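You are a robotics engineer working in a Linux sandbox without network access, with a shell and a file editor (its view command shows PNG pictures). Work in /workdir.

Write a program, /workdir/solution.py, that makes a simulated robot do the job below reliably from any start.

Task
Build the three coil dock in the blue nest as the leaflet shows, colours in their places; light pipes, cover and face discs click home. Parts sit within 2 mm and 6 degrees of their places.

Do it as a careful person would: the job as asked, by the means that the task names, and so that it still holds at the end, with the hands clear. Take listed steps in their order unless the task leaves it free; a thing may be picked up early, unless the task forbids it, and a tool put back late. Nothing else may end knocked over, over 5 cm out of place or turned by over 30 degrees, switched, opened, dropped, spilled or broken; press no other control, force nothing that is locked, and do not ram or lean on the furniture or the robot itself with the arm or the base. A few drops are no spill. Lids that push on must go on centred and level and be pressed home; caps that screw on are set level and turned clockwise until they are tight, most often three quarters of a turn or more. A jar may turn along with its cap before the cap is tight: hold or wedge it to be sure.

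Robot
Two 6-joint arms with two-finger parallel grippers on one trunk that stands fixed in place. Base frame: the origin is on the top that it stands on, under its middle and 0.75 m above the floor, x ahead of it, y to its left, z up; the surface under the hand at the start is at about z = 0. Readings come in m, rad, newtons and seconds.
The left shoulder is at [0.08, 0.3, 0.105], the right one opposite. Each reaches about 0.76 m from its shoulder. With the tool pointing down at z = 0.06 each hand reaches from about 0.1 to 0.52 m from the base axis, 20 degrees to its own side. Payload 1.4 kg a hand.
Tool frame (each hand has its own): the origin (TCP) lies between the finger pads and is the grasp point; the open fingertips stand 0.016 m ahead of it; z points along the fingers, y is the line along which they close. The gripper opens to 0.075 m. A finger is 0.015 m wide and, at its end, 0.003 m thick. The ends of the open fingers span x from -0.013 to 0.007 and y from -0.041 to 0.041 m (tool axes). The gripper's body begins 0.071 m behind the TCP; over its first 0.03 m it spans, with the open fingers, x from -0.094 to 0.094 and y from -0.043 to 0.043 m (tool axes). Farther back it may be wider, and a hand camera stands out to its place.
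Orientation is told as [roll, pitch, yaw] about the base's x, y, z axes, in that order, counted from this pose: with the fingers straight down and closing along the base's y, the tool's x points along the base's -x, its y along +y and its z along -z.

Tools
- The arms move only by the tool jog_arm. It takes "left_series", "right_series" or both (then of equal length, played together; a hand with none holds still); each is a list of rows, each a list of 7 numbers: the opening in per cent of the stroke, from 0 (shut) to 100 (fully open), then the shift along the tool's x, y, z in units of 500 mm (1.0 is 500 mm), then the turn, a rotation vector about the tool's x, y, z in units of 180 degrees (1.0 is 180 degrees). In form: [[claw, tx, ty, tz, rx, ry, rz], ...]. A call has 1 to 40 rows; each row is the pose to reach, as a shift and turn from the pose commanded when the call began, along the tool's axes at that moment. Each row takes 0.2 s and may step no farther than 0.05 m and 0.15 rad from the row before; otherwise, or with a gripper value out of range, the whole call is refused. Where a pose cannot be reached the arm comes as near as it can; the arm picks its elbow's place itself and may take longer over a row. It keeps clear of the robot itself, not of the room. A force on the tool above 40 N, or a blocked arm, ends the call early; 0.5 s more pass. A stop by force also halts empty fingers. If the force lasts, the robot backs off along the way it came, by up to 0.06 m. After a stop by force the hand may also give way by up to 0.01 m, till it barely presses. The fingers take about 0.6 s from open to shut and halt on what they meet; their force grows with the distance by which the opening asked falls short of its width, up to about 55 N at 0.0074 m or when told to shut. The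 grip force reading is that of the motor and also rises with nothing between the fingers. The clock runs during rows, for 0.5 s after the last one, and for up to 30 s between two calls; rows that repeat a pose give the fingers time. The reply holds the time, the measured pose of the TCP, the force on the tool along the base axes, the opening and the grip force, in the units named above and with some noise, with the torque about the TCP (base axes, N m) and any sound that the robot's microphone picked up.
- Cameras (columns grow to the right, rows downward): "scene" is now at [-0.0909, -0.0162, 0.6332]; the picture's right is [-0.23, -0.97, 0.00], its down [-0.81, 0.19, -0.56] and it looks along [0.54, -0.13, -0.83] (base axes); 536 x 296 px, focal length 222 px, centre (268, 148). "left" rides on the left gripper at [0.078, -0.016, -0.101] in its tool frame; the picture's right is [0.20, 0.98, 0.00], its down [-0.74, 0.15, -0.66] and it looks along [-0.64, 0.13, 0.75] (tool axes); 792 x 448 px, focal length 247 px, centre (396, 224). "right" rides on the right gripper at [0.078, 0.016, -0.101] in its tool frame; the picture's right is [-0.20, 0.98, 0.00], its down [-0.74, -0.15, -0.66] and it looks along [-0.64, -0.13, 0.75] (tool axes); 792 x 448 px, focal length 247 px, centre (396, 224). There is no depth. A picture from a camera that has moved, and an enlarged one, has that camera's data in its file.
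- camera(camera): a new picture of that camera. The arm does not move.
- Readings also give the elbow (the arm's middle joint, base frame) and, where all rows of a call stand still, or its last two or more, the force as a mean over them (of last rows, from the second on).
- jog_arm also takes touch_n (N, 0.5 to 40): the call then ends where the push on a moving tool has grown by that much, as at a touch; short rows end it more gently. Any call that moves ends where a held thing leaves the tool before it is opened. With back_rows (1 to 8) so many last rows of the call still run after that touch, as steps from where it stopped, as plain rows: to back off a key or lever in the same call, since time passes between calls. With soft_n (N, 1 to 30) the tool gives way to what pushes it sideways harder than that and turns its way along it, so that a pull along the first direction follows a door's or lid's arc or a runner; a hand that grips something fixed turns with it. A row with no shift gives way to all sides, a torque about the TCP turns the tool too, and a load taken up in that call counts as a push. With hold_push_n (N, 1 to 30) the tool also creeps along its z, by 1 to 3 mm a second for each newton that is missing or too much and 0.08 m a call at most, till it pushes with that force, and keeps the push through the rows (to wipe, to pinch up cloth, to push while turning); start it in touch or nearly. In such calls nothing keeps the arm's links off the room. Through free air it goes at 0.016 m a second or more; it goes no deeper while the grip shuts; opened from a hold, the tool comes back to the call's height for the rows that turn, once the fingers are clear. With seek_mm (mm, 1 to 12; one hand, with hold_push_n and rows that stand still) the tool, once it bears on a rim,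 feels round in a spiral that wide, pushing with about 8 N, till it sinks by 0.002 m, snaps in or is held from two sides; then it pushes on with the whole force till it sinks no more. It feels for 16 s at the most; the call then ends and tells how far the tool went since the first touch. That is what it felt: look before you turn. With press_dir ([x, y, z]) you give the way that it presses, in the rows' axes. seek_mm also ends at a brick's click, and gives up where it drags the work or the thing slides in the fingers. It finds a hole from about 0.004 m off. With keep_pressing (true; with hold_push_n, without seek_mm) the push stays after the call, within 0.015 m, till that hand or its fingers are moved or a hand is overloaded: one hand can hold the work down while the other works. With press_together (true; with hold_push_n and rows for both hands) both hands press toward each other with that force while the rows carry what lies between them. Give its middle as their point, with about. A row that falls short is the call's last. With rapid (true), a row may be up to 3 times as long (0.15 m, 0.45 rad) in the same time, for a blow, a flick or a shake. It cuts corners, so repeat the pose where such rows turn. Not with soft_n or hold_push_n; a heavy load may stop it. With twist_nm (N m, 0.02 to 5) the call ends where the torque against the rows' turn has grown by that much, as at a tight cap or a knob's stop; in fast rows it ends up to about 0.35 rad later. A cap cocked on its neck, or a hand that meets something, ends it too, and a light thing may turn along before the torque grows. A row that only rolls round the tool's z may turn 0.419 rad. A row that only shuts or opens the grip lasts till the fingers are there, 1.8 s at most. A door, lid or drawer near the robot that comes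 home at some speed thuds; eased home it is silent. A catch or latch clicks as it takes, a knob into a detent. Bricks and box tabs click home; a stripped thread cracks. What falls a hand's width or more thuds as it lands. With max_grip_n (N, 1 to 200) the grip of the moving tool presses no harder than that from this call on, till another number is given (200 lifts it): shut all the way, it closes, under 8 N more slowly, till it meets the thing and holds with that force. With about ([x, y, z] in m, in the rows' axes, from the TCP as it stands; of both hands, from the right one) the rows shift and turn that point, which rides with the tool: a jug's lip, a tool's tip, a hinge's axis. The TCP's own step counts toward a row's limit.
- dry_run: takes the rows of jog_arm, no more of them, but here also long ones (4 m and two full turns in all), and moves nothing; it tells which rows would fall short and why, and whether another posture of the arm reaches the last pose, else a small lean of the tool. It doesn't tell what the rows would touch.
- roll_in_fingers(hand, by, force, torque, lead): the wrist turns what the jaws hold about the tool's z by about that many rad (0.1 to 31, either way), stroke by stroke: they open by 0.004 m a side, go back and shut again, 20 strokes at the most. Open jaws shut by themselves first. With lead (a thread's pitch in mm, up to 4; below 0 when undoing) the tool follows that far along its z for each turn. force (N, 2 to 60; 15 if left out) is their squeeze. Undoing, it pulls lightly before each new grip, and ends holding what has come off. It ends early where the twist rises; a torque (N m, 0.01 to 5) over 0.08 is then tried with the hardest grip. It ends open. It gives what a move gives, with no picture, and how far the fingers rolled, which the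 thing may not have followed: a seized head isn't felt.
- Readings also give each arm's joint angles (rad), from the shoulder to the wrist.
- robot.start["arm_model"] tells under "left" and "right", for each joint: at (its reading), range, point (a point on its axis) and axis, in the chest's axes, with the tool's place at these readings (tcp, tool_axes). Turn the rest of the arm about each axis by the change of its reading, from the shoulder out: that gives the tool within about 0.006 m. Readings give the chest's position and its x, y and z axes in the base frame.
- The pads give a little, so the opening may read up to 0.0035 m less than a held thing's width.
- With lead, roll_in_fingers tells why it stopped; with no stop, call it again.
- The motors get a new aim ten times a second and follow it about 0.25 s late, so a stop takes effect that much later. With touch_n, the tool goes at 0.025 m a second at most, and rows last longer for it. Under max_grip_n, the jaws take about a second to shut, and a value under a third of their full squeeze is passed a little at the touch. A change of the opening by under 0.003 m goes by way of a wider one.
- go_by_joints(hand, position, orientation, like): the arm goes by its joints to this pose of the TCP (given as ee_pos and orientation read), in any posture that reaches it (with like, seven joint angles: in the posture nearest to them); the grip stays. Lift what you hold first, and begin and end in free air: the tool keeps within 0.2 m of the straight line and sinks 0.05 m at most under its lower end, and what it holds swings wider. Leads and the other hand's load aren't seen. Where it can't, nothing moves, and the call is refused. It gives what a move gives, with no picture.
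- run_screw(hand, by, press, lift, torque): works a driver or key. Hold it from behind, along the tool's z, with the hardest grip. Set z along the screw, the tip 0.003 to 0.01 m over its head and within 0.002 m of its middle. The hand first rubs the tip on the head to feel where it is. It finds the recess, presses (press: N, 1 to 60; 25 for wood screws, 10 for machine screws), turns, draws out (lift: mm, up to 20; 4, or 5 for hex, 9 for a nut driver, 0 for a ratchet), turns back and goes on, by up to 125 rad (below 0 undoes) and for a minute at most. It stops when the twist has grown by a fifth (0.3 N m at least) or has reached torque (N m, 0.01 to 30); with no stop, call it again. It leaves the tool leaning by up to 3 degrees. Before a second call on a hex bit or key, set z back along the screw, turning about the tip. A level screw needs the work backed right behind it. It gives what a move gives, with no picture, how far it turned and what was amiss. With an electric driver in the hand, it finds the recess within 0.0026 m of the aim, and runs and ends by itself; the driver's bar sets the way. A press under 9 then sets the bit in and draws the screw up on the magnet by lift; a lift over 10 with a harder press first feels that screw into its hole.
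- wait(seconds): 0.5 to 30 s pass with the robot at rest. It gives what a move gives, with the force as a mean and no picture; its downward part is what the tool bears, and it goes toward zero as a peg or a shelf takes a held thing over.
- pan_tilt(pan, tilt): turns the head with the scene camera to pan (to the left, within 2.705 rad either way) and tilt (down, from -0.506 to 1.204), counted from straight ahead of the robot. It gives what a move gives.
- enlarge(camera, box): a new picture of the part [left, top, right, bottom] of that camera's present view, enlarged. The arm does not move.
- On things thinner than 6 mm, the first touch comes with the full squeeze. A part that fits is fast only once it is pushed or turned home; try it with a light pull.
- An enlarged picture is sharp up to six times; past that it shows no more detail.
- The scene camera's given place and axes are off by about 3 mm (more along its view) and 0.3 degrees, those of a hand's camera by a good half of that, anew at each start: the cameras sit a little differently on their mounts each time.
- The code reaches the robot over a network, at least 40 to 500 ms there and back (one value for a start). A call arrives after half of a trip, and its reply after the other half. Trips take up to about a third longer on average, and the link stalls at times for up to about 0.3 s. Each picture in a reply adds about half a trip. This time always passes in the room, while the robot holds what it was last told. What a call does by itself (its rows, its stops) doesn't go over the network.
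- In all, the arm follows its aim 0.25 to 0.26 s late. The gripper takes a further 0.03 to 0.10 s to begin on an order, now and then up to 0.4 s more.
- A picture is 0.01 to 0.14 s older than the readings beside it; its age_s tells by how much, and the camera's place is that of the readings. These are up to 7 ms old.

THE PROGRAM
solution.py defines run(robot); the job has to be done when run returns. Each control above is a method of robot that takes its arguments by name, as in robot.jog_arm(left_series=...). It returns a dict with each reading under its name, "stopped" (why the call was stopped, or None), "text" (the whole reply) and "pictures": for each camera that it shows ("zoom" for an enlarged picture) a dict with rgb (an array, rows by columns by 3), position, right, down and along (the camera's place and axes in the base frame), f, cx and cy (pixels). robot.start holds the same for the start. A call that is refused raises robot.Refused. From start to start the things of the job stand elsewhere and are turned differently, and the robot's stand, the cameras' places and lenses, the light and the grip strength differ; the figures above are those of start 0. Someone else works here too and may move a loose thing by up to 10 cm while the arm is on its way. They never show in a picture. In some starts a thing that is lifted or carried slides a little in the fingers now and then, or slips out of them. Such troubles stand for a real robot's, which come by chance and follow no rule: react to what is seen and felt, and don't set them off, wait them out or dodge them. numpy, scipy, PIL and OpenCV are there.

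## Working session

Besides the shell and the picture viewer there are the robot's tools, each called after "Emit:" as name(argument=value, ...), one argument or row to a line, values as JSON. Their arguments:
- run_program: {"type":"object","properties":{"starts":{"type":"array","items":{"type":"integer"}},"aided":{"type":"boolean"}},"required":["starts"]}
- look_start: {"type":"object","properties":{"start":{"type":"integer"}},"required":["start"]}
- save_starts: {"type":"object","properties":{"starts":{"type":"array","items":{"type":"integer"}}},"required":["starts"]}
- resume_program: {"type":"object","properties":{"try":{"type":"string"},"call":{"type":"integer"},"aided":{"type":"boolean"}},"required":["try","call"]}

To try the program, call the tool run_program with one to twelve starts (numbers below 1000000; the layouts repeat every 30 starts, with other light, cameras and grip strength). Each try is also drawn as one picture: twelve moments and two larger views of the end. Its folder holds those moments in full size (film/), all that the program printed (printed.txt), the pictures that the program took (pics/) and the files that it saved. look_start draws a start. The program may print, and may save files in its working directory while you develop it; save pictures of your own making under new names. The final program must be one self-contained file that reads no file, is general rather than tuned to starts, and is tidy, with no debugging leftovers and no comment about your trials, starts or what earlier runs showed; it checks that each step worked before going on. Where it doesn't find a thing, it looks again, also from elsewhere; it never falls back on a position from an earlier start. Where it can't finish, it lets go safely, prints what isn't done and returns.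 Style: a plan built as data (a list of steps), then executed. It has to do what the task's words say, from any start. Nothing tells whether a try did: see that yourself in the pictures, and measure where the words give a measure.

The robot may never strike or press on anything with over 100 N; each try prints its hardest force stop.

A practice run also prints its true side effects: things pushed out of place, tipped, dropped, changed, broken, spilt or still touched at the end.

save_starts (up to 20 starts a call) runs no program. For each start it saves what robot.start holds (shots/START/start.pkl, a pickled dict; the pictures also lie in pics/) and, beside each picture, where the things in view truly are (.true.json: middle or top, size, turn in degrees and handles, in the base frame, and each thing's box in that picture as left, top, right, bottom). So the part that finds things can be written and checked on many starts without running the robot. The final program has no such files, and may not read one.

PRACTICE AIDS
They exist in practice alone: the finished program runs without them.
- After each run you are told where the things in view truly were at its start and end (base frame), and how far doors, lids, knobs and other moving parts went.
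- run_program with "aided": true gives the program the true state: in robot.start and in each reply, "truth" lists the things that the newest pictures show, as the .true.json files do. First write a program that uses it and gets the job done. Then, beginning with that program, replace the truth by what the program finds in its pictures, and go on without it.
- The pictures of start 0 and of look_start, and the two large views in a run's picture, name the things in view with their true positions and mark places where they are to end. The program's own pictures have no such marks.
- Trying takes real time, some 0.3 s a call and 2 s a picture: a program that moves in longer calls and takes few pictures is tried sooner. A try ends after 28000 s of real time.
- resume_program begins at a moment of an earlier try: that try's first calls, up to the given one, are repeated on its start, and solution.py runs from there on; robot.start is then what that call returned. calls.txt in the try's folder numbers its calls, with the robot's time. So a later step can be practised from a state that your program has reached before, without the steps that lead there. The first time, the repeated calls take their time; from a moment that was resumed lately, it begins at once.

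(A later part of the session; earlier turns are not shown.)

```bash
cd /workdir && cat src/27_plan.py src/50_robot.py src/40_belief.py
```

```text
# ---------------------------------------------------------------- the parts and the plan

@dataclass(frozen=True)
class Grip:
    """Where the fingers take a part (millimetres), and at what yaws: any, or else those given.

    A flat part on the bench is taken with the fingertips pushed down on the bench. A slender one may
    be taken with the hand rolled to one side (degrees); the closing fingers then tip it into line.
    """
    width: float
    tips: float
    top: float
    x: float = 0.0
    yaws: tuple = tuple(range(0, 360, 15))
    push: float = 0.0
    roll: float = 0.0

    @property
    def middle(self):
        return np.array([self.x, 0, (max(self.tips, 0) + self.top) / 2]) * MM


@dataclass(frozen=True, eq=False)
class Kind:
    """A sort of thing: half its length and width, and its height, in millimetres.

    Period is the turn that maps it onto itself, zero for round parts. It may lie on a rack of the
    height shelf. Its best grip comes first. Its guides begin at the height entry above its place;
    it is let go at drop. A part that clicks home has spots (along x) on which it may be pressed.
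    """
    name: str
    shape: Shape
    looks: tuple
    size: tuple
    period: float = 0.0
    grips: tuple = ()
    entry: float = 0.0
    drop: float = 0.0
    shelf: float = 0.0
    spots: tuple = ()
    squeeze: float = 20.0

    @property
    def long(self):
        return self.size[0] > 100


def circles(z, *radii):
    return np.vstack([circle(radius, z, 10) for radius in radii])


def border(length, width, z):
    return np.vstack([lattice(np.linspace(-length, length, 9), (-width, width), [z]),
                      lattice((-length, length), np.linspace(-width, width, 7), [z])])


def coil(colour, paint, radius):
    looks = (Patch(paint, 0.5, circles(4, 6.2)), Patch(Paint.ORANGE, 0.6, circles(4, radius / 2 + 2.5)),
             Patch(paint, 0.3, circles(4, radius - 1.5)))
    grips = Grip(2 * radius, -1.5, 4), Grip(2 * radius, 0.3, 4, push=3)
    return Kind(colour + " coil", coil_shape(radius), looks, (radius, radius, 4), 0, grips,
                entry=6.3, drop=2, shelf=15)


def face(colour, paint):
    looks = (Patch(paint, 1, circle(2, 11, 3)), Patch(paint, 0.95, circles(11, 4, 7, 12, 22)),
             lacks(paint, 0.7, circles(8, 33)))
    return Kind(colour + " face disc", face_shape(paint is Paint.BLACK), looks, (26, 26, 11), 0,
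                (Grip(52, 4.7, 8),), entry=6, spots=(0,))


WHOLE = 2 * np.pi
ACROSS, ALONG = (0, 180), (90, 270)
LEAFLET = Kind("leaflet", leaflet_shape(), (
    Patch(Paint.WHITE, 0.6, np.array([leaflet_point(y, 8) for y in range(-20, 21, 10)])),
    lacks(Paint.WHITE, 0.6, lattice([-12], range(-200, 201, 50), [0])),
    Patch(Paint.WHITE, 0.7, np.array([leaflet_point(*p) for p in lattice(range(-208, 209, 52), (8, 50, 100))])),
    lacks(Paint.WHITE, 0.6, np.array([leaflet_point(*p) for p in lattice((-226, 226), (10, 40, 70, 100))]))),
    (200, 213, 263), WHOLE)
NEST = Kind("nest", nest_shape(), (
    Patch(Paint.BLUE, 0.1, circles(10, 40)),
    Patch(Paint.BLUE, 0.5, border(134, 40, 10)),
    lacks(Paint.BLUE, 0.8, border(162, 52, 8)),
    Patch(Paint.BLUE, 0.6, lattice([148], range(-25, 26, 10), [10]))),
    (155, 45, 14), WHOLE)
FLOOR = Kind("floor", floor_shape(), (
    Patch(Paint.SLATE, 0.5, circles(8, 15)),
    Patch(Paint.ORANGE, 0.5, lattice((-123, -112), (-15, 0, 15), [11.6])),
    Patch(Paint.SLATE, 0.6, lattice((-90, -55, -15, 20, 58, 95, 125), (-19, 19), [8])),
    lacks(Paint.SLATE, 0.4, border(143, 37, 3))),
    (135, 29, 32), WHOLE, (Grip(7.8, 16, 30, x=2),), entry=4, shelf=7, squeeze=40)
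BOARD = Kind("board", board_shape(), (
    Patch(Paint.GREEN, 0.6, circles(1.6, 14)),
    Patch(Paint.BLACK, 0.3, np.vstack([circle(6, 7.7, 4, x) for x in SOCKETS])),
    Patch(Paint.GREEN, 0.55, border(122, 18, 1.6)),
    lacks(Paint.GREEN, 0.8, border(137, 31, 1.6)),
    Patch(Paint.WHITE, 0, border(14.5, 14.5, 5) + (FAN_PLACE, 0, 0))),
    (130, 24.5, 8), WHOLE, (Grip(49, -5, 1.6, yaws=ACROSS), Grip(14.4, 3.2, 7.7, x=-35)),
    entry=20, shelf=14)
FAN = Kind("fan", fan_shape(), (
    Patch(Paint.ORANGE, 0.7, circle(1.5, 12.5, 4)),
    Patch(Paint.BLACK, 0.7, border(10, 10, 13)),
    lacks(Paint.BLACK, 0.25, border(16, 16, 8))),
    (13, 13, 13), WHOLE / 4, (Grip(26, 6.5, 13, yaws=ACROSS + ALONG),), entry=4.5, squeeze=35)
PIPE = Kind("light pipe", pipe_shape(), (
    Patch(Paint.WHITE, 0.75, circle(1.7, 24, 4)),
    Patch(Paint.GLASS, 0.6, lattice([0], [0], range(4, 15, 2))),
    lacks(Paint.WHITE, 0.5, circles(24, 8.5)),
    Patch(Paint.BENCH, 0.25, circles(24, 10, 14))),
    (5, 5, 24), 0, (Grip(10, 10, 22), Grip(10, 16, 22), *(Grip(10, 14, 22, roll=roll) for roll in (22, -22))),
    entry=6.1, spots=(0,), squeeze=35)
SINK = Kind("heat sink", sink_shape(), (
    Patch(Paint.WHITE, 0.8, circles(10, 8)),
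    lacks(Paint.WHITE, 0.5, circle(1, 10, 4)),
    lacks(Paint.WHITE, 0.6, circles(8, 23))),
    (17, 17, 10), 0, (Grip(34, 3, 10),), entry=18.3)
FERRITE = Kind("ferrite", disc_shape(21.9, 0.2, 1.8, bore=4.35), (
    Patch(Paint.BLACK, 0.9, circles(2, 10)),
    Patch(Paint.BLACK, 0.9, circles(2, 18)),
    lacks(Paint.BLACK, 0.7, circles(2, 26))),
    (22, 22, 2), 0, (Grip(44, -4, 2), Grip(44, 0.3, 2, push=3)), entry=8.3, shelf=15.3)
COVER = Kind("cover", cover_shape(), (
    Patch(Paint.WHITE, 0.4, circles(33, 26)),
    lacks(Paint.WHITE, 0.8, lattice(POSTS, (-10, 10), [33])),
    Patch(Paint.WHITE, 0.8, lattice((-97, -35, 39, 105, 125), (-22, -14, 14, 22), [33])),
    lacks(Paint.SNOW, 0, lattice((-120, -114, -108), range(-15, 16, 5), [33])),
    lacks(Paint.WHITE, 0.3, border(142, 36, 33))),
    (135, 29, 33), WHOLE, (Grip(58, 16, 33, yaws=ACROSS), *(Grip(28.6, 25, 33, x, ALONG) for x in SOCKETS[:2])),
    entry=11, spots=(-114, 127), squeeze=35)
COILS = coil("blue", Paint.BLUE, 21.4), coil("yellow", Paint.YELLOW, 18), coil("red", Paint.RED, 14.35)
FACES = face("black", Paint.BLACK), face("grey", Paint.GREY), face("pink", Paint.PINK)

# A step puts a part x along the dock from its middle, and z above the nest's plate (millimetres).
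Step = namedtuple("Step", "kind x z")
PLAN = [
    Step(FLOOR, 0, 0),
    Step(BOARD, 0, 12.1),
    Step(FAN, FAN_PLACE, 13.7),
    *(Step(PIPE, x, 13.7) for x in SOCKETS),
    *(Step(SINK, x, 13.7) for x in POSTS),
    *(Step(FERRITE, x, 23.7) for x in POSTS),
    *(Step(kind, x, 25.7) for kind, x in zip(COILS, POSTS)),
    Step(COVER, 0, 3),
    *(Step(kind, x, 31) for kind, x in zip(FACES, POSTS)),
]


# ---------------------------------------------------------------- the robot

STROKE = 0.075
JOINT_STIFFNESS = np.array([190.0, 260.0, 215.0, 20.0, 20.0, 10.0])
JOINT_FRICTION = np.array([4.0, 3.5, 5.0, 6.5, 4.0, 6.0]) * 1e-3
JOINT_ERROR = np.array([17.0, 17.0, 17.0, 28.0, 33.0, 35.0]) * 1e-3
POSTURE_ERROR = np.array([3.0, 3.5, 3.0, 3.5, 3.5, 3.5]) * 1e-3
SHOULDER_SAG, COLUMN_PLAY = 0.014, 0.002


class Link:
    """Calls the robot, keeps its newest readings, and counts the parts that it has heard click home."""

    def __init__(self, robot):
        self.robot, self.reading, self.calls, self.clicks = robot, robot.start, 0, 0

    def call(self, control, **arguments):
        try:
            reply = getattr(self.robot, control)(**arguments)
        except self.robot.Refused as refusal:
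            raise Trouble(f"{control} was refused: {refusal}") from refusal
        self.calls += 1
        if "left_ee_pos" in reply:
            self.reading = reply
        for line in reply["text"].splitlines():
            if line.startswith("heard"):
                self.clicks += line.count("snap") - line.count("pop")
        return reply


class Eye:
    """A camera. Its pose is known up to errors that the belief estimates."""

    def __init__(self, link, name):
        self.link, self.name = link, name
        self.lens = Picture(link.reading["pictures"][name])

    def enlarge(self, middle, zoom):
        half = self.lens.size / zoom / 2
        middle = np.clip(middle, half, self.lens.size - half)
        box = np.rint(np.r_[middle - half, middle + half]).astype(int).tolist()
        return Picture(self.link.call("enlarge", camera=self.name, box=box)["pictures"]["zoom"])

    def picture(self, points=None):
        """The whole view, or the sharpest picture that shows the points."""
        if points is not None:
            pixels = np.clip(self.lens.project(apply(inverse(self.camera), points)), 0, self.lens.size)
            zoom = min(6.0, *(self.lens.size / (np.ptp(pixels, axis=0) + 4)))
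            if zoom > 1.1:
                return self.enlarge((pixels.min(0) + pixels.max(0)) / 2, zoom)
        return Picture(self.link.call("camera", camera=self.name)["pictures"][self.name])

    def tiles(self, points):
        """Enlarged pictures that together show all the points in view."""
        zoom = int(np.ceil(650 / self.lens.f))
        pixels = self.lens.project(apply(inverse(self.camera), points))
        cells = np.unique((pixels[self.lens.inside(pixels)] * zoom / self.lens.size).astype(int), axis=0)
        return [self.enlarge((cell + 0.5) * self.lens.size / zoom, 0.95 * zoom) for cell in cells]


class Head(Eye):
    def __init__(self, link, belief):
        super().__init__(link, "scene")
        self.belief, self.error, self.told = belief, np.eye(4), self.lens.pose
        belief.renew(self, spread_of(0.4 * DEG, 0.4 * DEG, 4 * MM, 6 * MM))

    @property
    def camera(self):
        return self.told @ self.error

    def correct(self, step):
        self.error = moved(self.error, step)

    def pull(self, place):
        return -carry_steps(inverse(self.camera) @ place)

    def turn_to(self, pan, tilt):
        self.link.call("pan_tilt", pan=float(pan), tilt=float(tilt))
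        self.told = self.picture().pose
        self.belief.loosen(self, spread_of(0.1 * DEG, 0.1 * DEG, 0.5 * MM, 0.5 * MM))


class Arm(Eye):
    """An arm and its hand's camera. Poses and joint angles are the true ones, as far as known."""

    def __init__(self, link, belief, hand):
        super().__init__(link, hand)
        self.belief, self.held, self.grip = belief, None, None
        self.calibrated = self.oriented = self.short = self.slipped = False
        self.aim, self.aim_known = read_pose(link.reading, hand), False
        self.mount = inverse(self.aim) @ self.lens.pose
        self.opening = STROKE
        self.errors, self.play = np.zeros((2, 6)), 0.0
        self.errors[0, 1] = SHOULDER_SAG
        self.friction, self.bias = JOINT_FRICTION.copy(), np.zeros(6)
        belief.renew(self, np.diag(np.r_[JOINT_ERROR, POSTURE_ERROR] ** 2))

    def read(self, what):
        return self.link.reading[f"{self.name}_{what}"]

    @property
    def motors(self):
        angles = joints_for(self.name, read_pose(self.link.reading, self.name))
        return np.delete(self.read("joint angles"), 2) if angles is None else angles

    @property
    def offsets(self):
        return self.errors.sum(0) + np.r_[self.play, np.zeros(5)]

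    @property
    def joints(self):
        return self.motors + self.offsets

    @property
    def tool(self):
        return forward(self.name, self.joints)

    @property
    def camera(self):
        return self.tool @ self.mount

    def correct(self, step):
        self.errors += step.reshape(2, 6)

    def pull(self, place):
        """How the errors of this arm change the pose in which it sees something at that place."""
        _, axes, points = linkage(self.name, self.joints)
        back = place[:3, :3].T
        return -np.tile(np.vstack([back @ axes.T, back @ np.cross(axes, place[:3, 3] - points).T]), 2)

    def calibrate(self):
        """Finds how the camera sits on the hand from the outline of the open fingers."""
        self.set_opening(STROKE)
        guess = inverse(self.mount)
        carry = carry_steps(guess)
        spread = carry @ spread_of(0.17 * DEG, 0.17 * DEG, 1.7 * MM, 1.7 * MM) @ carry.T
        outline = finger_outline(self.read("gripper_width") / 2 / MM)
        fit = Fitter([self.enlarge(self.lens.centre, 2.2)], outline).refine(guess, spread, 2 * MM)
        if fit.support > 0.7:
            self.mount, self.calibrated = inverse(fit.pose), True
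        return self.calibrated

    def send(self, aims, **options):
        """Commands poses in the frame of the readings, one row each."""
        for first in range(0, len(aims), 40):
            steps = [step_between(self.aim, aim) for aim in aims[first:first + 40]]
            rows = [[100 * self.opening / STROKE, *(step[3:] / 0.5), *(step[:3] / np.pi)]
                    for step in steps]
            reply = self.link.call("jog_arm", **{self.name + "_series": np.array(rows).tolist()},
                                   **options)
            self.aim = aims[first + len(rows) - 1]
            self.short, self.slipped = "out of reach" in reply["text"], "left the tool" in reply["text"]
            if reply["stopped"] or self.short:
                self.aim, self.aim_known = read_pose(reply, self.name), False
                break
        return reply

    def set_opening(self, opening, **options):
        self.opening = min(opening, STROKE)
        return self.send([self.aim] * 2, **options)

    def closed_on(self, grip):
        off = self.read("gripper_width") / MM - 0.975 * grip.width + 0.5
        return abs(off) < 1.7 + 0.025 * grip.width and not self.slipped

    def renew_aim(self):
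        """After a stop the commanded pose is unknown; in free air it can be set afresh."""
        if not self.aim_known:
            angles = Rotation.from_matrix(self.aim[:3, :3] @ TOOL_DOWN).as_euler("xyz")
            with suppress(Trouble):
                self.link.call("go_by_joints", hand=self.name, position=self.aim[:3, 3].tolist(),
                               orientation=angles.tolist())
                self.aim_known = True

    def follow(self, path, push=0.0, free=True, **options):
        """Moves through joint angles, a row each, leading each joint by its friction.

        The last rows build up a push (newtons, downward) at the tool's point.
        """
        before, motors = self.joints, self.motors
        path = np.array(path)
        ways, aims, play = np.zeros(6), [], self.play
        for here, there in zip([before, *path], path):
            ways = np.where(np.abs(there - here) > 1e-4, np.sign(there - here), ways)
            ways[np.abs(there - before) < 4e-4] = 0
            play = -ways[0] * COLUMN_PLAY if ways[0] else play
            lead = self.bias + ways * self.friction
            aims.append(there - self.errors.sum(0) - np.r_[play, np.zeros(5)] + lead)
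        tool, axes, points = linkage(self.name, path[-1])
        bend = -push * np.cross(axes, tool[:3, 3] - points)[:, 2] / JOINT_STIFFNESS
        aims += [aims[-1] + share * bend for share in ((0.4, 0.8, 1, 1, 1) if push else (0,))]
        reply = self.send([forward(self.name, np.clip(aim, JOINT_LOW, JOINT_HIGH)) for aim in aims],
                          **options)
        turned = self.motors - motors
        self.play = np.clip(self.play - turned[0], -COLUMN_PLAY, COLUMN_PLAY)
        if ways[0] and abs(turned[0]) > 4 * COLUMN_PLAY:
            self.play = play
        self.drift(turned)
        if reply["stopped"]:
            raise Trouble(f"the {self.name} arm was stopped: {reply['stopped']}")
        if free and self.aim_known:
            miss = np.where((ways != 0) & (turned * ways > 1e-3), aims[-1] - self.motors - lead, 0)
            miss = miss.clip(-0.01, 0.01)
            self.bias += 0.2 * miss
            self.friction = np.clip(self.friction + 0.2 * ways * miss, 0.5 * JOINT_FRICTION,
                                    3 * JOINT_FRICTION)
        return reply

    def drift(self, turned):
        """The errors that go with the posture fade as the arm moves, and new ones come."""
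        keep = np.exp(-np.linalg.norm(turned[1:]) / 0.6)
        fresh = POSTURE_ERROR ** 2 * (1 - keep ** 2) + 0.3e-3 ** 2
        fresh[0] += min(abs(turned[0]), 0.7 * COLUMN_PLAY) ** 2
        self.errors[1] *= keep
        self.belief.renew(self, np.diag(np.r_[np.zeros(6), fresh]),
                          [(self, np.diag(np.repeat([1, keep], 6)))])

    def line(self, goal, pace=8 * MM, **options):
        """Takes the tool straight to a pose, at so much a row, slowing toward the end."""
        start = self.tool
        step = step_between(start, goal)
        rows = 1 + int(1.4 * max(np.linalg.norm(step[3:]) / pace, np.linalg.norm(step[:3]) / 0.06))
        shares = np.sin(np.pi / 2 * np.arange(1, rows + 2) / (rows + 1))
        path = [joints_for(self.name, moved(start, share * step)) for share in shares]
        if any(joints is None for joints in path):
            raise Trouble("a straight move is out of reach")
        return self.follow(path, **options)

    def travel(self, corners):
        """Goes through free air by way of joint angles, speeding up and slowing down gently."""
        corners = np.array([self.joints, *corners])
        lengths = np.abs(np.diff(corners, axis=0)) / (0.05, 0.05, 0.06, 0.08, 0.08, 0.1)
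        along = np.r_[0, np.cumsum(np.linalg.norm(lengths, axis=1) + 1e-6)]
        rows = 3 + int(1.3 * along[-1])
        times = np.arange(1, rows + 1) / rows
        spots = along[-1] * (times - 0.3 * np.sin(WHOLE * times) / WHOLE)
        self.renew_aim()
        self.follow(np.array([np.interp(spots, along, angles) for angles in corners.T]).T)
        if self.short and np.abs(self.joints - corners[-1]).max() > 0.05:
            raise Trouble(f"the {self.name} arm fell short on its way")
        self.renew_aim()

    def rise(self, height):
        """Lifts the tool, as far toward that height as the arm can."""
        for share in (1, 0.7, 0.4):
            goal = drawn_back(self.tool, share * height)
            joints = joints_for(self.name, goal)
            if joints is not None and (JOINT_LOW < joints).all() and (joints < JOINT_HIGH).all():
                self.line(goal, 5 * MM)
                return


# ---------------------------------------------------------------- what is known, and how well

class Belief:
    """A Kalman filter over the errors of the arms, of the head and of the things' poses.

    Terms are (item, matrix) pairs: the sum of each item's error times its matrix.
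    """

    def __init__(self):
        self.slots, self.spread = {}, np.zeros((0, 0))

    def matrix(self, terms, rows=6):
        out = np.zeros((rows, len(self.spread)))
        for item, matrix in terms:
            out[:, self.slots[item]] += matrix
        return out

    def spread_of(self, terms):
        matrix = self.matrix(terms)
        return matrix @ self.spread @ matrix.T

    def renew(self, item, spread, terms=()):
        """From now on the item's error is the terms, and a fresh error of that spread."""
        if item not in self.slots:
            self.slots[item] = slice(len(self.spread), len(self.spread) + len(spread))
            self.spread = np.pad(self.spread, (0, len(spread)))
        slot, matrix = self.slots[item], self.matrix(terms, len(spread))
        shared = matrix @ self.spread
        self.spread[slot], self.spread[:, slot] = shared, shared.T
        self.spread[slot, slot] = shared @ matrix.T + spread

    def forget(self, item):
        gone = np.arange(len(self.spread))[self.slots.pop(item)]
        self.spread = np.delete(np.delete(self.spread, gone, 0), gone, 1)
        for other, slot in self.slots.items():
            if slot.start > gone[0]:
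                self.slots[other] = slice(slot.start - len(gone), slot.stop - len(gone))

    def loosen(self, item, spread):
        self.renew(item, spread, [(item, np.eye(len(spread)))])

    def learn(self, terms, spread, fit):
        """Takes in a fit of what the terms stand for, made with that spread as its prior."""
        gain = np.linalg.solve(spread, self.matrix(terms) @ self.spread).T
        left = np.linalg.inv(np.linalg.inv(spread) + fit.information)
        self.spread -= gain @ (spread - left) @ gain.T
        self.spread = (self.spread + self.spread.T) / 2
        step = gain @ fit.step
        for item, slot in self.slots.items():
            item.correct(step[slot])


class Thing:
    """Something on the bench. While an arm holds it, its pose is in that tool's frame."""

    def __init__(self, kind, where):
        self.kind, self.shape, self.pose, self.holder = kind, kind.shape, where, None

    @property
    def place(self):
        return self.holder.tool @ self.pose if self.holder else self.pose

    def correct(self, step):
        self.pose = moved(self.pose, step)


def twin(where, near, period):
    """The pose that looks like where, given the period, and is turned most like near."""
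    off = yaw_of(inverse(where) @ near)
    return where @ level(0, 0, 0, off - wrapped(off, period) if period else off)
```

```bash
cd /workdir && cat src/00_head.py src/22_chart.py src/25_parts.py
```

```text
"""Builds the three coil dock in the blue nest, in the order of its leaflet.

The head camera maps the bench. Every grasp and every placing is then aimed with the hand's own
camera, by fitting the known outline of the part, and of what it goes on, to enlarged pictures.
Lengths are in metres, except in the drawings of the parts, which are in millimetres.
"""
import itertools
from collections import Counter, namedtuple
from contextlib import suppress
from dataclasses import dataclass
from functools import lru_cache

import cv2
import numpy as np
from scipy import ndimage
from scipy.spatial import ConvexHull
from scipy.spatial.transform import Rotation

MM = 1e-3
DEG = np.pi / 180
UP = np.array([0.0, 0.0, 1.0])


class Trouble(Exception):
    """A step did not work out as it should."""


# ---------------------------------------------------------------- poses

def turn(vector):
    return cv2.Rodrigues(np.asarray(vector, float))[0]


def turn_x(angle):
    return turn([angle, 0, 0])


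def turn_y(angle):
    return turn([0, angle, 0])


def turn_z(angle):
    return turn([0, 0, angle])


def turn_vector(rotation):
    return Rotation.from_matrix(rotation).as_rotvec()


def pose(rotation=None, position=(0, 0, 0)):
    out = np.eye(4)
    out[:3, 3] = position
    if rotation is not None:
        out[:3, :3] = rotation
    return out


def inverse(a):
    return pose(a[:3, :3].T, -a[:3, :3].T @ a[:3, 3])


def apply(a, points):
    return np.asarray(points) @ a[:3, :3].T + a[:3, 3]


def moved(a, step):
    """Pose a after a turn step[:3] and a shift step[3:], both in its own axes."""
    return a @ pose(turn(step[:3]), step[3:])


def step_between(a, b):
    d = inverse(a) @ b
    return np.r_[turn_vector(d[:3, :3]), d[:3, 3]]


def shifted(a, shift):
    return pose(a[:3, :3], a[:3, 3] + shift)


def drawn_back(tool, distance):
    """The tool's pose so far straight up, or back along itself if it leans far."""
    return shifted(tool, distance * (UP if -tool[2, 2] > np.cos(26 * DEG) else -tool[:3, 2]))


def level(x, y, z=0.0, yaw=0.0):
    return pose(turn_z(yaw), (x, y, z))


def yaw_of(a):
    return np.arctan2(a[1, 0], a[0, 0])


def angle_between(u, v):
    return np.arctan2(np.linalg.norm(np.cross(u, v)), np.dot(u, v))


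def wrapped(angle, period=2 * np.pi):
    return (angle + period / 2) % period - period / 2


def skew(v):
    return np.array([[0, -v[2], v[1]], [v[2], 0, -v[0]], [-v[1], v[0], 0]])


def carry_steps(a):
    """Matrix that takes a small step of frame X to the same motion as a step of frame X @ a."""
    back = a[:3, :3].T
    return np.block([[back, np.zeros((3, 3))], [-back @ skew(a[:3, 3]), back]])



# ---------------------------------------------------------------- finding things by their colours

class Paint:
    """Ranges of redness, blueness and brightness: logarithms of ratios, evened out by the bench."""
    BENCH = (-2.0, -0.27), (-0.14, 0.04), (-0.9, 0.8)
    BLUE = (-0.9, -0.1), (0.2, 1.0), (-0.8, 1.0)
    GREEN = (-1.4, -0.17), (-0.8, -0.15), (-0.9, 0.7)
    ORANGE = (0.28, 0.8), (-1.2, -0.27), (-0.7, 1.0)
    RED = (0.6, 1.6), (-0.35, 0.15), (-0.7, 0.8)
    YELLOW = (-0.05, 0.33), (-2.0, -0.5), (-0.2, 1.0)
    PINK = (0.14, 0.5), (-0.04, 0.25), (0.1, 1.1)
    WHITE = (-0.25, 0.16), (-0.17, 0.15), (0.33, 2.0)
    SNOW = (-0.25, 0.16), (-0.17, 0.15), (0.65, 2.0)
    GREY = (-0.22, 0.12), (-0.07, 0.2), (0.15, 0.85)
    SLATE = (-0.22, 0.14), (-0.06, 0.2), (-0.9, 0.35)
    GLASS = (-0.58, -0.1), (-0.025, 0.2), (-0.7, 1.1)
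    BLACK = (-0.4, 0.25), (-0.2, 0.22), (-4.0, -0.15)


# At least that share of the points (millimetres) has the paint, or else lacks it.
Patch = namedtuple("Patch", "paint least points has", defaults=[True])


def lacks(paint, least, points):
    return Patch(paint, least, points, False)


class Chart:
    """The bench as seen from one place, redrawn from straight above."""
    CELL = 1.5 * MM
    XS, YS = np.arange(-0.06, 0.8, CELL), np.arange(-0.87, 0.87, CELL)

    def __init__(self, pictures, camera):
        self.eye, self.masks = camera[:3, 3], {}
        colours = np.zeros((len(self.XS), len(self.YS), 3), np.float32)
        self.shown = np.zeros(colours.shape[:2], bool)
        across, along, _, origin = inverse(camera)[:3].T
        local = np.float32(self.XS[:, None, None] * across + origin) + np.float32(self.YS[:, None] * along)
        steep = np.linalg.norm(local, axis=2) < 2.4 * self.eye[2]
        for picture in pictures:
            pixels = picture.project(local)
            inside = picture.inside(pixels, 1) & steep
            colours[inside] = picture.colours(pixels, 0.6)[inside]
            self.shown |= inside
        red, green, blue = np.log(colours + 8).transpose(2, 0, 1)
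        brightness = np.log(colours.mean(2) + 8)
        bench = self.shown & (red - green < -0.4) & (np.abs(blue - green + 0.06) < 0.13)
        cast, light = (np.median(tone[bench]) if bench.any() else 0 for tone in (blue - green + 0.06, brightness))
        self.tones = red - green, blue - green - cast, brightness - light

    @classmethod
    def cells(cls, x, y):
        return tuple(np.rint((place - axis[0]) / cls.CELL).astype(int).clip(0, len(axis) - 1)
                     for place, axis in ((x, cls.XS), (y, cls.YS)))

    @classmethod
    def extent(cls, mask):
        """The least and the greatest x and y of the mask's broad parts."""
        rows, columns = np.nonzero(ndimage.binary_opening(mask, np.ones((15, 15))))
        return np.array([(axis[cells.min()], axis[cells.max()])
                         for axis, cells in ((cls.XS, rows), (cls.YS, columns))]).T

    def mask(self, paint):
        if paint not in self.masks:
            self.masks[paint] = self.shown & np.all([(low < tone) & (tone < high) for tone, (low, high)
                                                     in zip(self.tones, paint)], axis=0)
        return self.masks[paint]

    def shares(self, patch, spots, height):
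        """For each spot (x, y, yaw), the share of the patch's points that look as they should."""
        x, y, z = (patch.points.T * MM).astype(np.float32)
        scale = self.eye[2] / (self.eye[2] - height - z)
        found = []
        for some in np.array_split(spots.astype(np.float32), 1 + len(spots) * len(x) // 100000):
            cos, sin = np.cos(some[:, 2:]), np.sin(some[:, 2:])
            places = some[:, :1] + cos * x - sin * y, some[:, 1:2] + sin * x + cos * y
            cells = self.cells(*(eye + scale * (place - eye) for place, eye in zip(places, self.eye)))
            found.append((self.shown[cells] & (self.mask(patch.paint)[cells] == patch.has)).mean(1))
        return np.concatenate(found)

    def matches(self, patches, spots, height):
        """The spots at which all the patches match, with a score as a fourth column."""
        scores = np.zeros(len(spots))
        for patch in patches:
            shares = self.shares(patch, spots, height)
            good = shares >= patch.least
            spots, scores = spots[good], (scores + shares)[good]
        return np.c_[spots, scores]

    def search(self, patches, period, height):
        """Poses in which the patches match, best first. The first patch is round the middle."""
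        size = max(np.abs(patch.points[:, :2]).max() for patch in patches) * MM
        step = np.clip(size / 50, self.CELL, 4 * MM)
        grid = np.stack(np.meshgrid(np.arange(0, 0.72, step), np.arange(-0.8, 0.8, step), 0), -1)
        middles = self.matches(patches[:1], grid.reshape(-1, 3), height)[:, :3]
        found = np.vstack([self.matches(patches[1:], middles + yaw * UP, height)
                           for yaw in np.arange(0, period or 1e-3, 2 * step / size)])
        spots, scores = found[:, :3], found[:, 3]
        while len(spots):
            best = spots[np.argmax(scores)]
            off = np.c_[spots[:, :2] - best[:2], wrapped(spots[:, 2] - best[2], period or 1)]
            apart = np.hypot(off[:, 0], off[:, 1])
            near = (apart < 0.7 * size) & (np.abs(off[:, 2]) < 1)
            x, y, yaw = best + off[near & (apart < 10 * MM) & (scores > scores.max() - 0.05)].mean(0)
            yield level(x, y, height, yaw)
            spots, scores = spots[~near], scores[~near]


# ---------------------------------------------------------------- drawings of the parts

POSTS, SOCKETS, FAN_PLACE = (-72, 2, 76), (-35, 39, 113), -114
NEST_TOP = 10.2


def leaflet_point(across, up):
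    return np.array([0.5 * up, across, 0.866 * up])


def leaflet_shape():
    s = Shape()
    corners = [leaflet_point(*corner) for corner in ((-213, 0), (213, 0), (213, 304), (-213, 304))]
    for k in range(4):
        s.line(corners[k - 1], corners[k], corners[k - 2] - corners[k - 1], BRIGHT, 10)
    s.hull(corners + [(200, -213, 0), (200, 213, 0)])
    return s


def nest_shape():
    s = Shape()
    s.frame(-155, 155, -44.8, 44.8, 10, BLUE, pitch=5)
    s.box(-155, 155, -44.8, 44.8, 0, 10)
    s.frame(-154.1, -142.9, -28, 28, 11.1, ORANGE)
    for a in (-1, 1):
        ridges = [(*sorted((a * 136.9, a * 141.4)), -20, 20)]
        for b in (-1, 1):
            s.ring(a * 147, b * 37, 11.5, 3.8, BRIGHT, 16)
            ridges.append((*sorted((a * 78, a * 122)), *sorted((b * 30.7, b * 35.3))))
        for ridge in ridges:
            s.frame(*ridge, 14.1, pitch=5)
            s.box(*ridge, 10, 14.1)
    return s


def floor_shape():
    s = Shape()
    s.frame(-135, 135, -29.3, 29.3, 2.4, DARK, pitch=5, shows=INSIDE)
    s.frame(-135, 135, -29.2, 29.2, 0.1, DARK, pitch=5, shows=OUTSIDE)
    s.box(-135, 135, -29.2, 29.2, 0, 2.4)
    s.frame(-129.7, 129.7, -24.8, 24.8, 8.2, pitch=8)
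    s.box(-129.7, 129.7, -24.8, 24.8, 2, 8.2)
    s.frame(-129.2, -106, -22, 22, 11.6, ORANGE)
    s.box(-129.2, -106, -22, 22, 2, 11.6)
    for x in (-100, *SOCKETS):
        s.frame(x - 1.8, x + 1.8, -19.7, 19.7, 11.7, pitch=4)
        s.box(x - 1.8, x + 1.8, -19.7, 19.7, 2, 11.7)
    for x in POSTS:
        s.ring(x, 0, 11.6, 7.8)
        s.drum(x, 0, 7.8, 2, 11.6)
        s.shaft(x, 0, 3.8, 11.6, 30.4)
        s.ring(x, 0, 30.4, 3.8, count=16)
        s.ring(x, 0, 32, 2.3, count=12)
    return s


def board_shape():
    s = Shape()
    s.frame(-130, 130, -24.3, 24.3, 1.6, GREEN, pitch=5)
    s.box(-130, 130, -24.3, 24.3, 0, 1.6)
    for x in POSTS:
        s.ring(x, 0, 1.6, 4.5, -GREEN, 16)
    for x in SOCKETS:
        s.ring(x, 0, 7.7, 7.2, shows=INSIDE)
        s.ring(x, 0, 7.7, 5.15, count=16)
        s.ring(x, 0, 1.6, 7.2, -GREEN)
        s.drum(x, 0, 7.2, 1.6, 7.7)
        for a in (-1, 1):
            s.frame(x + a * 6.5 - 3, x + a * 6.5 + 3, -a * 17 - 3, -a * 17 + 3, 2.4, -GREEN, 2)
    for half, tint in ((15.7, BRIGHT), (13.2, DARK)):
        s.frame(FAN_PLACE - half, FAN_PLACE + half, -half, half, 5, tint, corner=2)
    s.box(FAN_PLACE - 15.7, FAN_PLACE + 15.7, -15.7, 15.7, 1.6, 5)
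    return s


def fan_shape():
    s = Shape()
    for half, z, tint, pitch, shows in ((12.92, 13.05, DARK, 1.5, INSIDE), (12.64, 0.36, DARK, 1.5, OUTSIDE),
                                        (11.12, 13.4, ANY, 2, OUTSIDE)):
        s.frame(-half, half, -half, half, z, tint, pitch, 2, shows)
    s.ring(0, 0, 12.7, 4.56, ORANGE, 32)
    s.box(-12.6, 12.6, -12.6, 12.6, 0.4, 12.7)
    return s


def pipe_shape():
    s = Shape()
    s.shaft(0, 0, 4.95, 0.7, 21.9, PALE, 14)
    s.ring(0, 0, 0.7, 4.95, PALE, 36)
    s.ring(0, 0, 21.9, 4.95, count=36)
    s.ring(0, 0, 24.1, 3.3, count=20)
    return s


def sink_shape():
    s = Shape()
    s.ring(0, 0, 10, 4.35, count=36)
    s.drum(0, 0, 11, 0, 10)
    for k in range(20):
        spin = turn_z(k * np.pi / 10)
        for a in (-1, 1):
            s.line(spin @ (12, a * 1.2, 10), spin @ (16.6, a * 0.75, 10), spin @ (0, -a, 0), PALE, 1.6)
        s.line(spin @ (17, -0.4, 10), spin @ (17, 0.4, 10), spin @ (-1, 0, 0), PALE)
    return s


def disc_shape(radius, bottom, top, tint=ANY, bore=0.0):
    s = Shape()
    s.ring(0, 0, top, radius, tint, 56, INSIDE)
    s.ring(0, 0, bottom, radius, tint, 56, OUTSIDE)
    s.drum(0, 0, radius, bottom, top, bore)
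    if bore:
        s.ring(0, 0, top, bore, count=20, shows=OUTSIDE)
    return s


def coil_shape(radius):
    s = disc_shape(radius, 0.1, 4, bore=4.35)
    s.ring(0, 0, 4, radius - 3.1, count=40)
    s.ring(0, 0, 4, 8.1)
    return s


def cover_shape():
    s = Shape()
    s.frame(-135, 135, -29, 29, 33, BRIGHT, pitch=5)
    s.frame(-135, 135, -29, 29, 0, BRIGHT, pitch=5)
    holes = [(x, 22.7) for x in POSTS] + [(x, 6) for x in SOCKETS]
    s.box(-135, 135, -29, 29, 30, 33, holes)
    for a in (-1, 1):
        s.box(*sorted((a * 131, a * 135)), -29, 29, 0, 31)
        s.box(-135, 135, *sorted((a * 25, a * 29)), 0, 31)
    for x, radius in holes:
        s.ring(x, 0, 33, radius, DARK, 8 + int(1.4 * radius))
    for y in range(-15, 16, 5):
        s.frame(-126, -102, y - 1.1, y + 1.1, 33, DARK, pitch=6)
    return s


def face_shape(black):
    """A black disc shows only its outline, which must be told from the edge of its shadow."""
    s, shows = Shape(), INSIDE if black else ALWAYS
    s.ring(0, 0, 11, 24.85, ANY, 48, shows)
    s.ring(0, 0, 9.75, 26, ANY, 56, shows)
    s.ring(0, 0, 5.2, 26, PALE if black else ANY, 56, OUTSIDE)
    s.drum(0, 0, 24.85, 9, 11)
    s.shaft(0, 0, 26, 5.2, 9.75, count=3)
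    return s


def finger_outline(half):
    """The edges of both fingers as their own camera sees them, half open by so many millimetres."""
    s = Shape()
    for a in (-1, 1):
        s.line((-7, a * half, 11.7), (-12.1, a * half, 6.9), (0, 0, -1), DARK, 1.2)
        s.line((-13.6, a * half, 5.4), (-36.2, a * half, -27), (1, 0, 0), DARK, 2)
        s.line((6, a * (half + 3), 11), (6, a * (half + 7.4), -13.4), (0, -a, 0), DARK, 1.5)
        s.line((6, a * (half + 7.4), -13.4), (6, a * (half + 21.8), -48), (0, -a, 0), DARK, 2)
    return s


def finger_solids(half):
    s = Shape()
    s.box(-94, 12, -60, 60, -100, -66)
    for a in (-1, 1):
        tip = [(7, 14, 3.2), (-6, 14, 3.2), (-13, 7, 4)]
        waist = [(7, -13.4, 7.6), (-27, -13.4, 7.6)]
        root = [(8, -66, 29), (-64, -66, 29)]
        for corners in (tip + waist, waist + root):
            s.hull([(x, a * (half + y), z) for x, z, thick in corners for y in (0, thick)])
    return s
```

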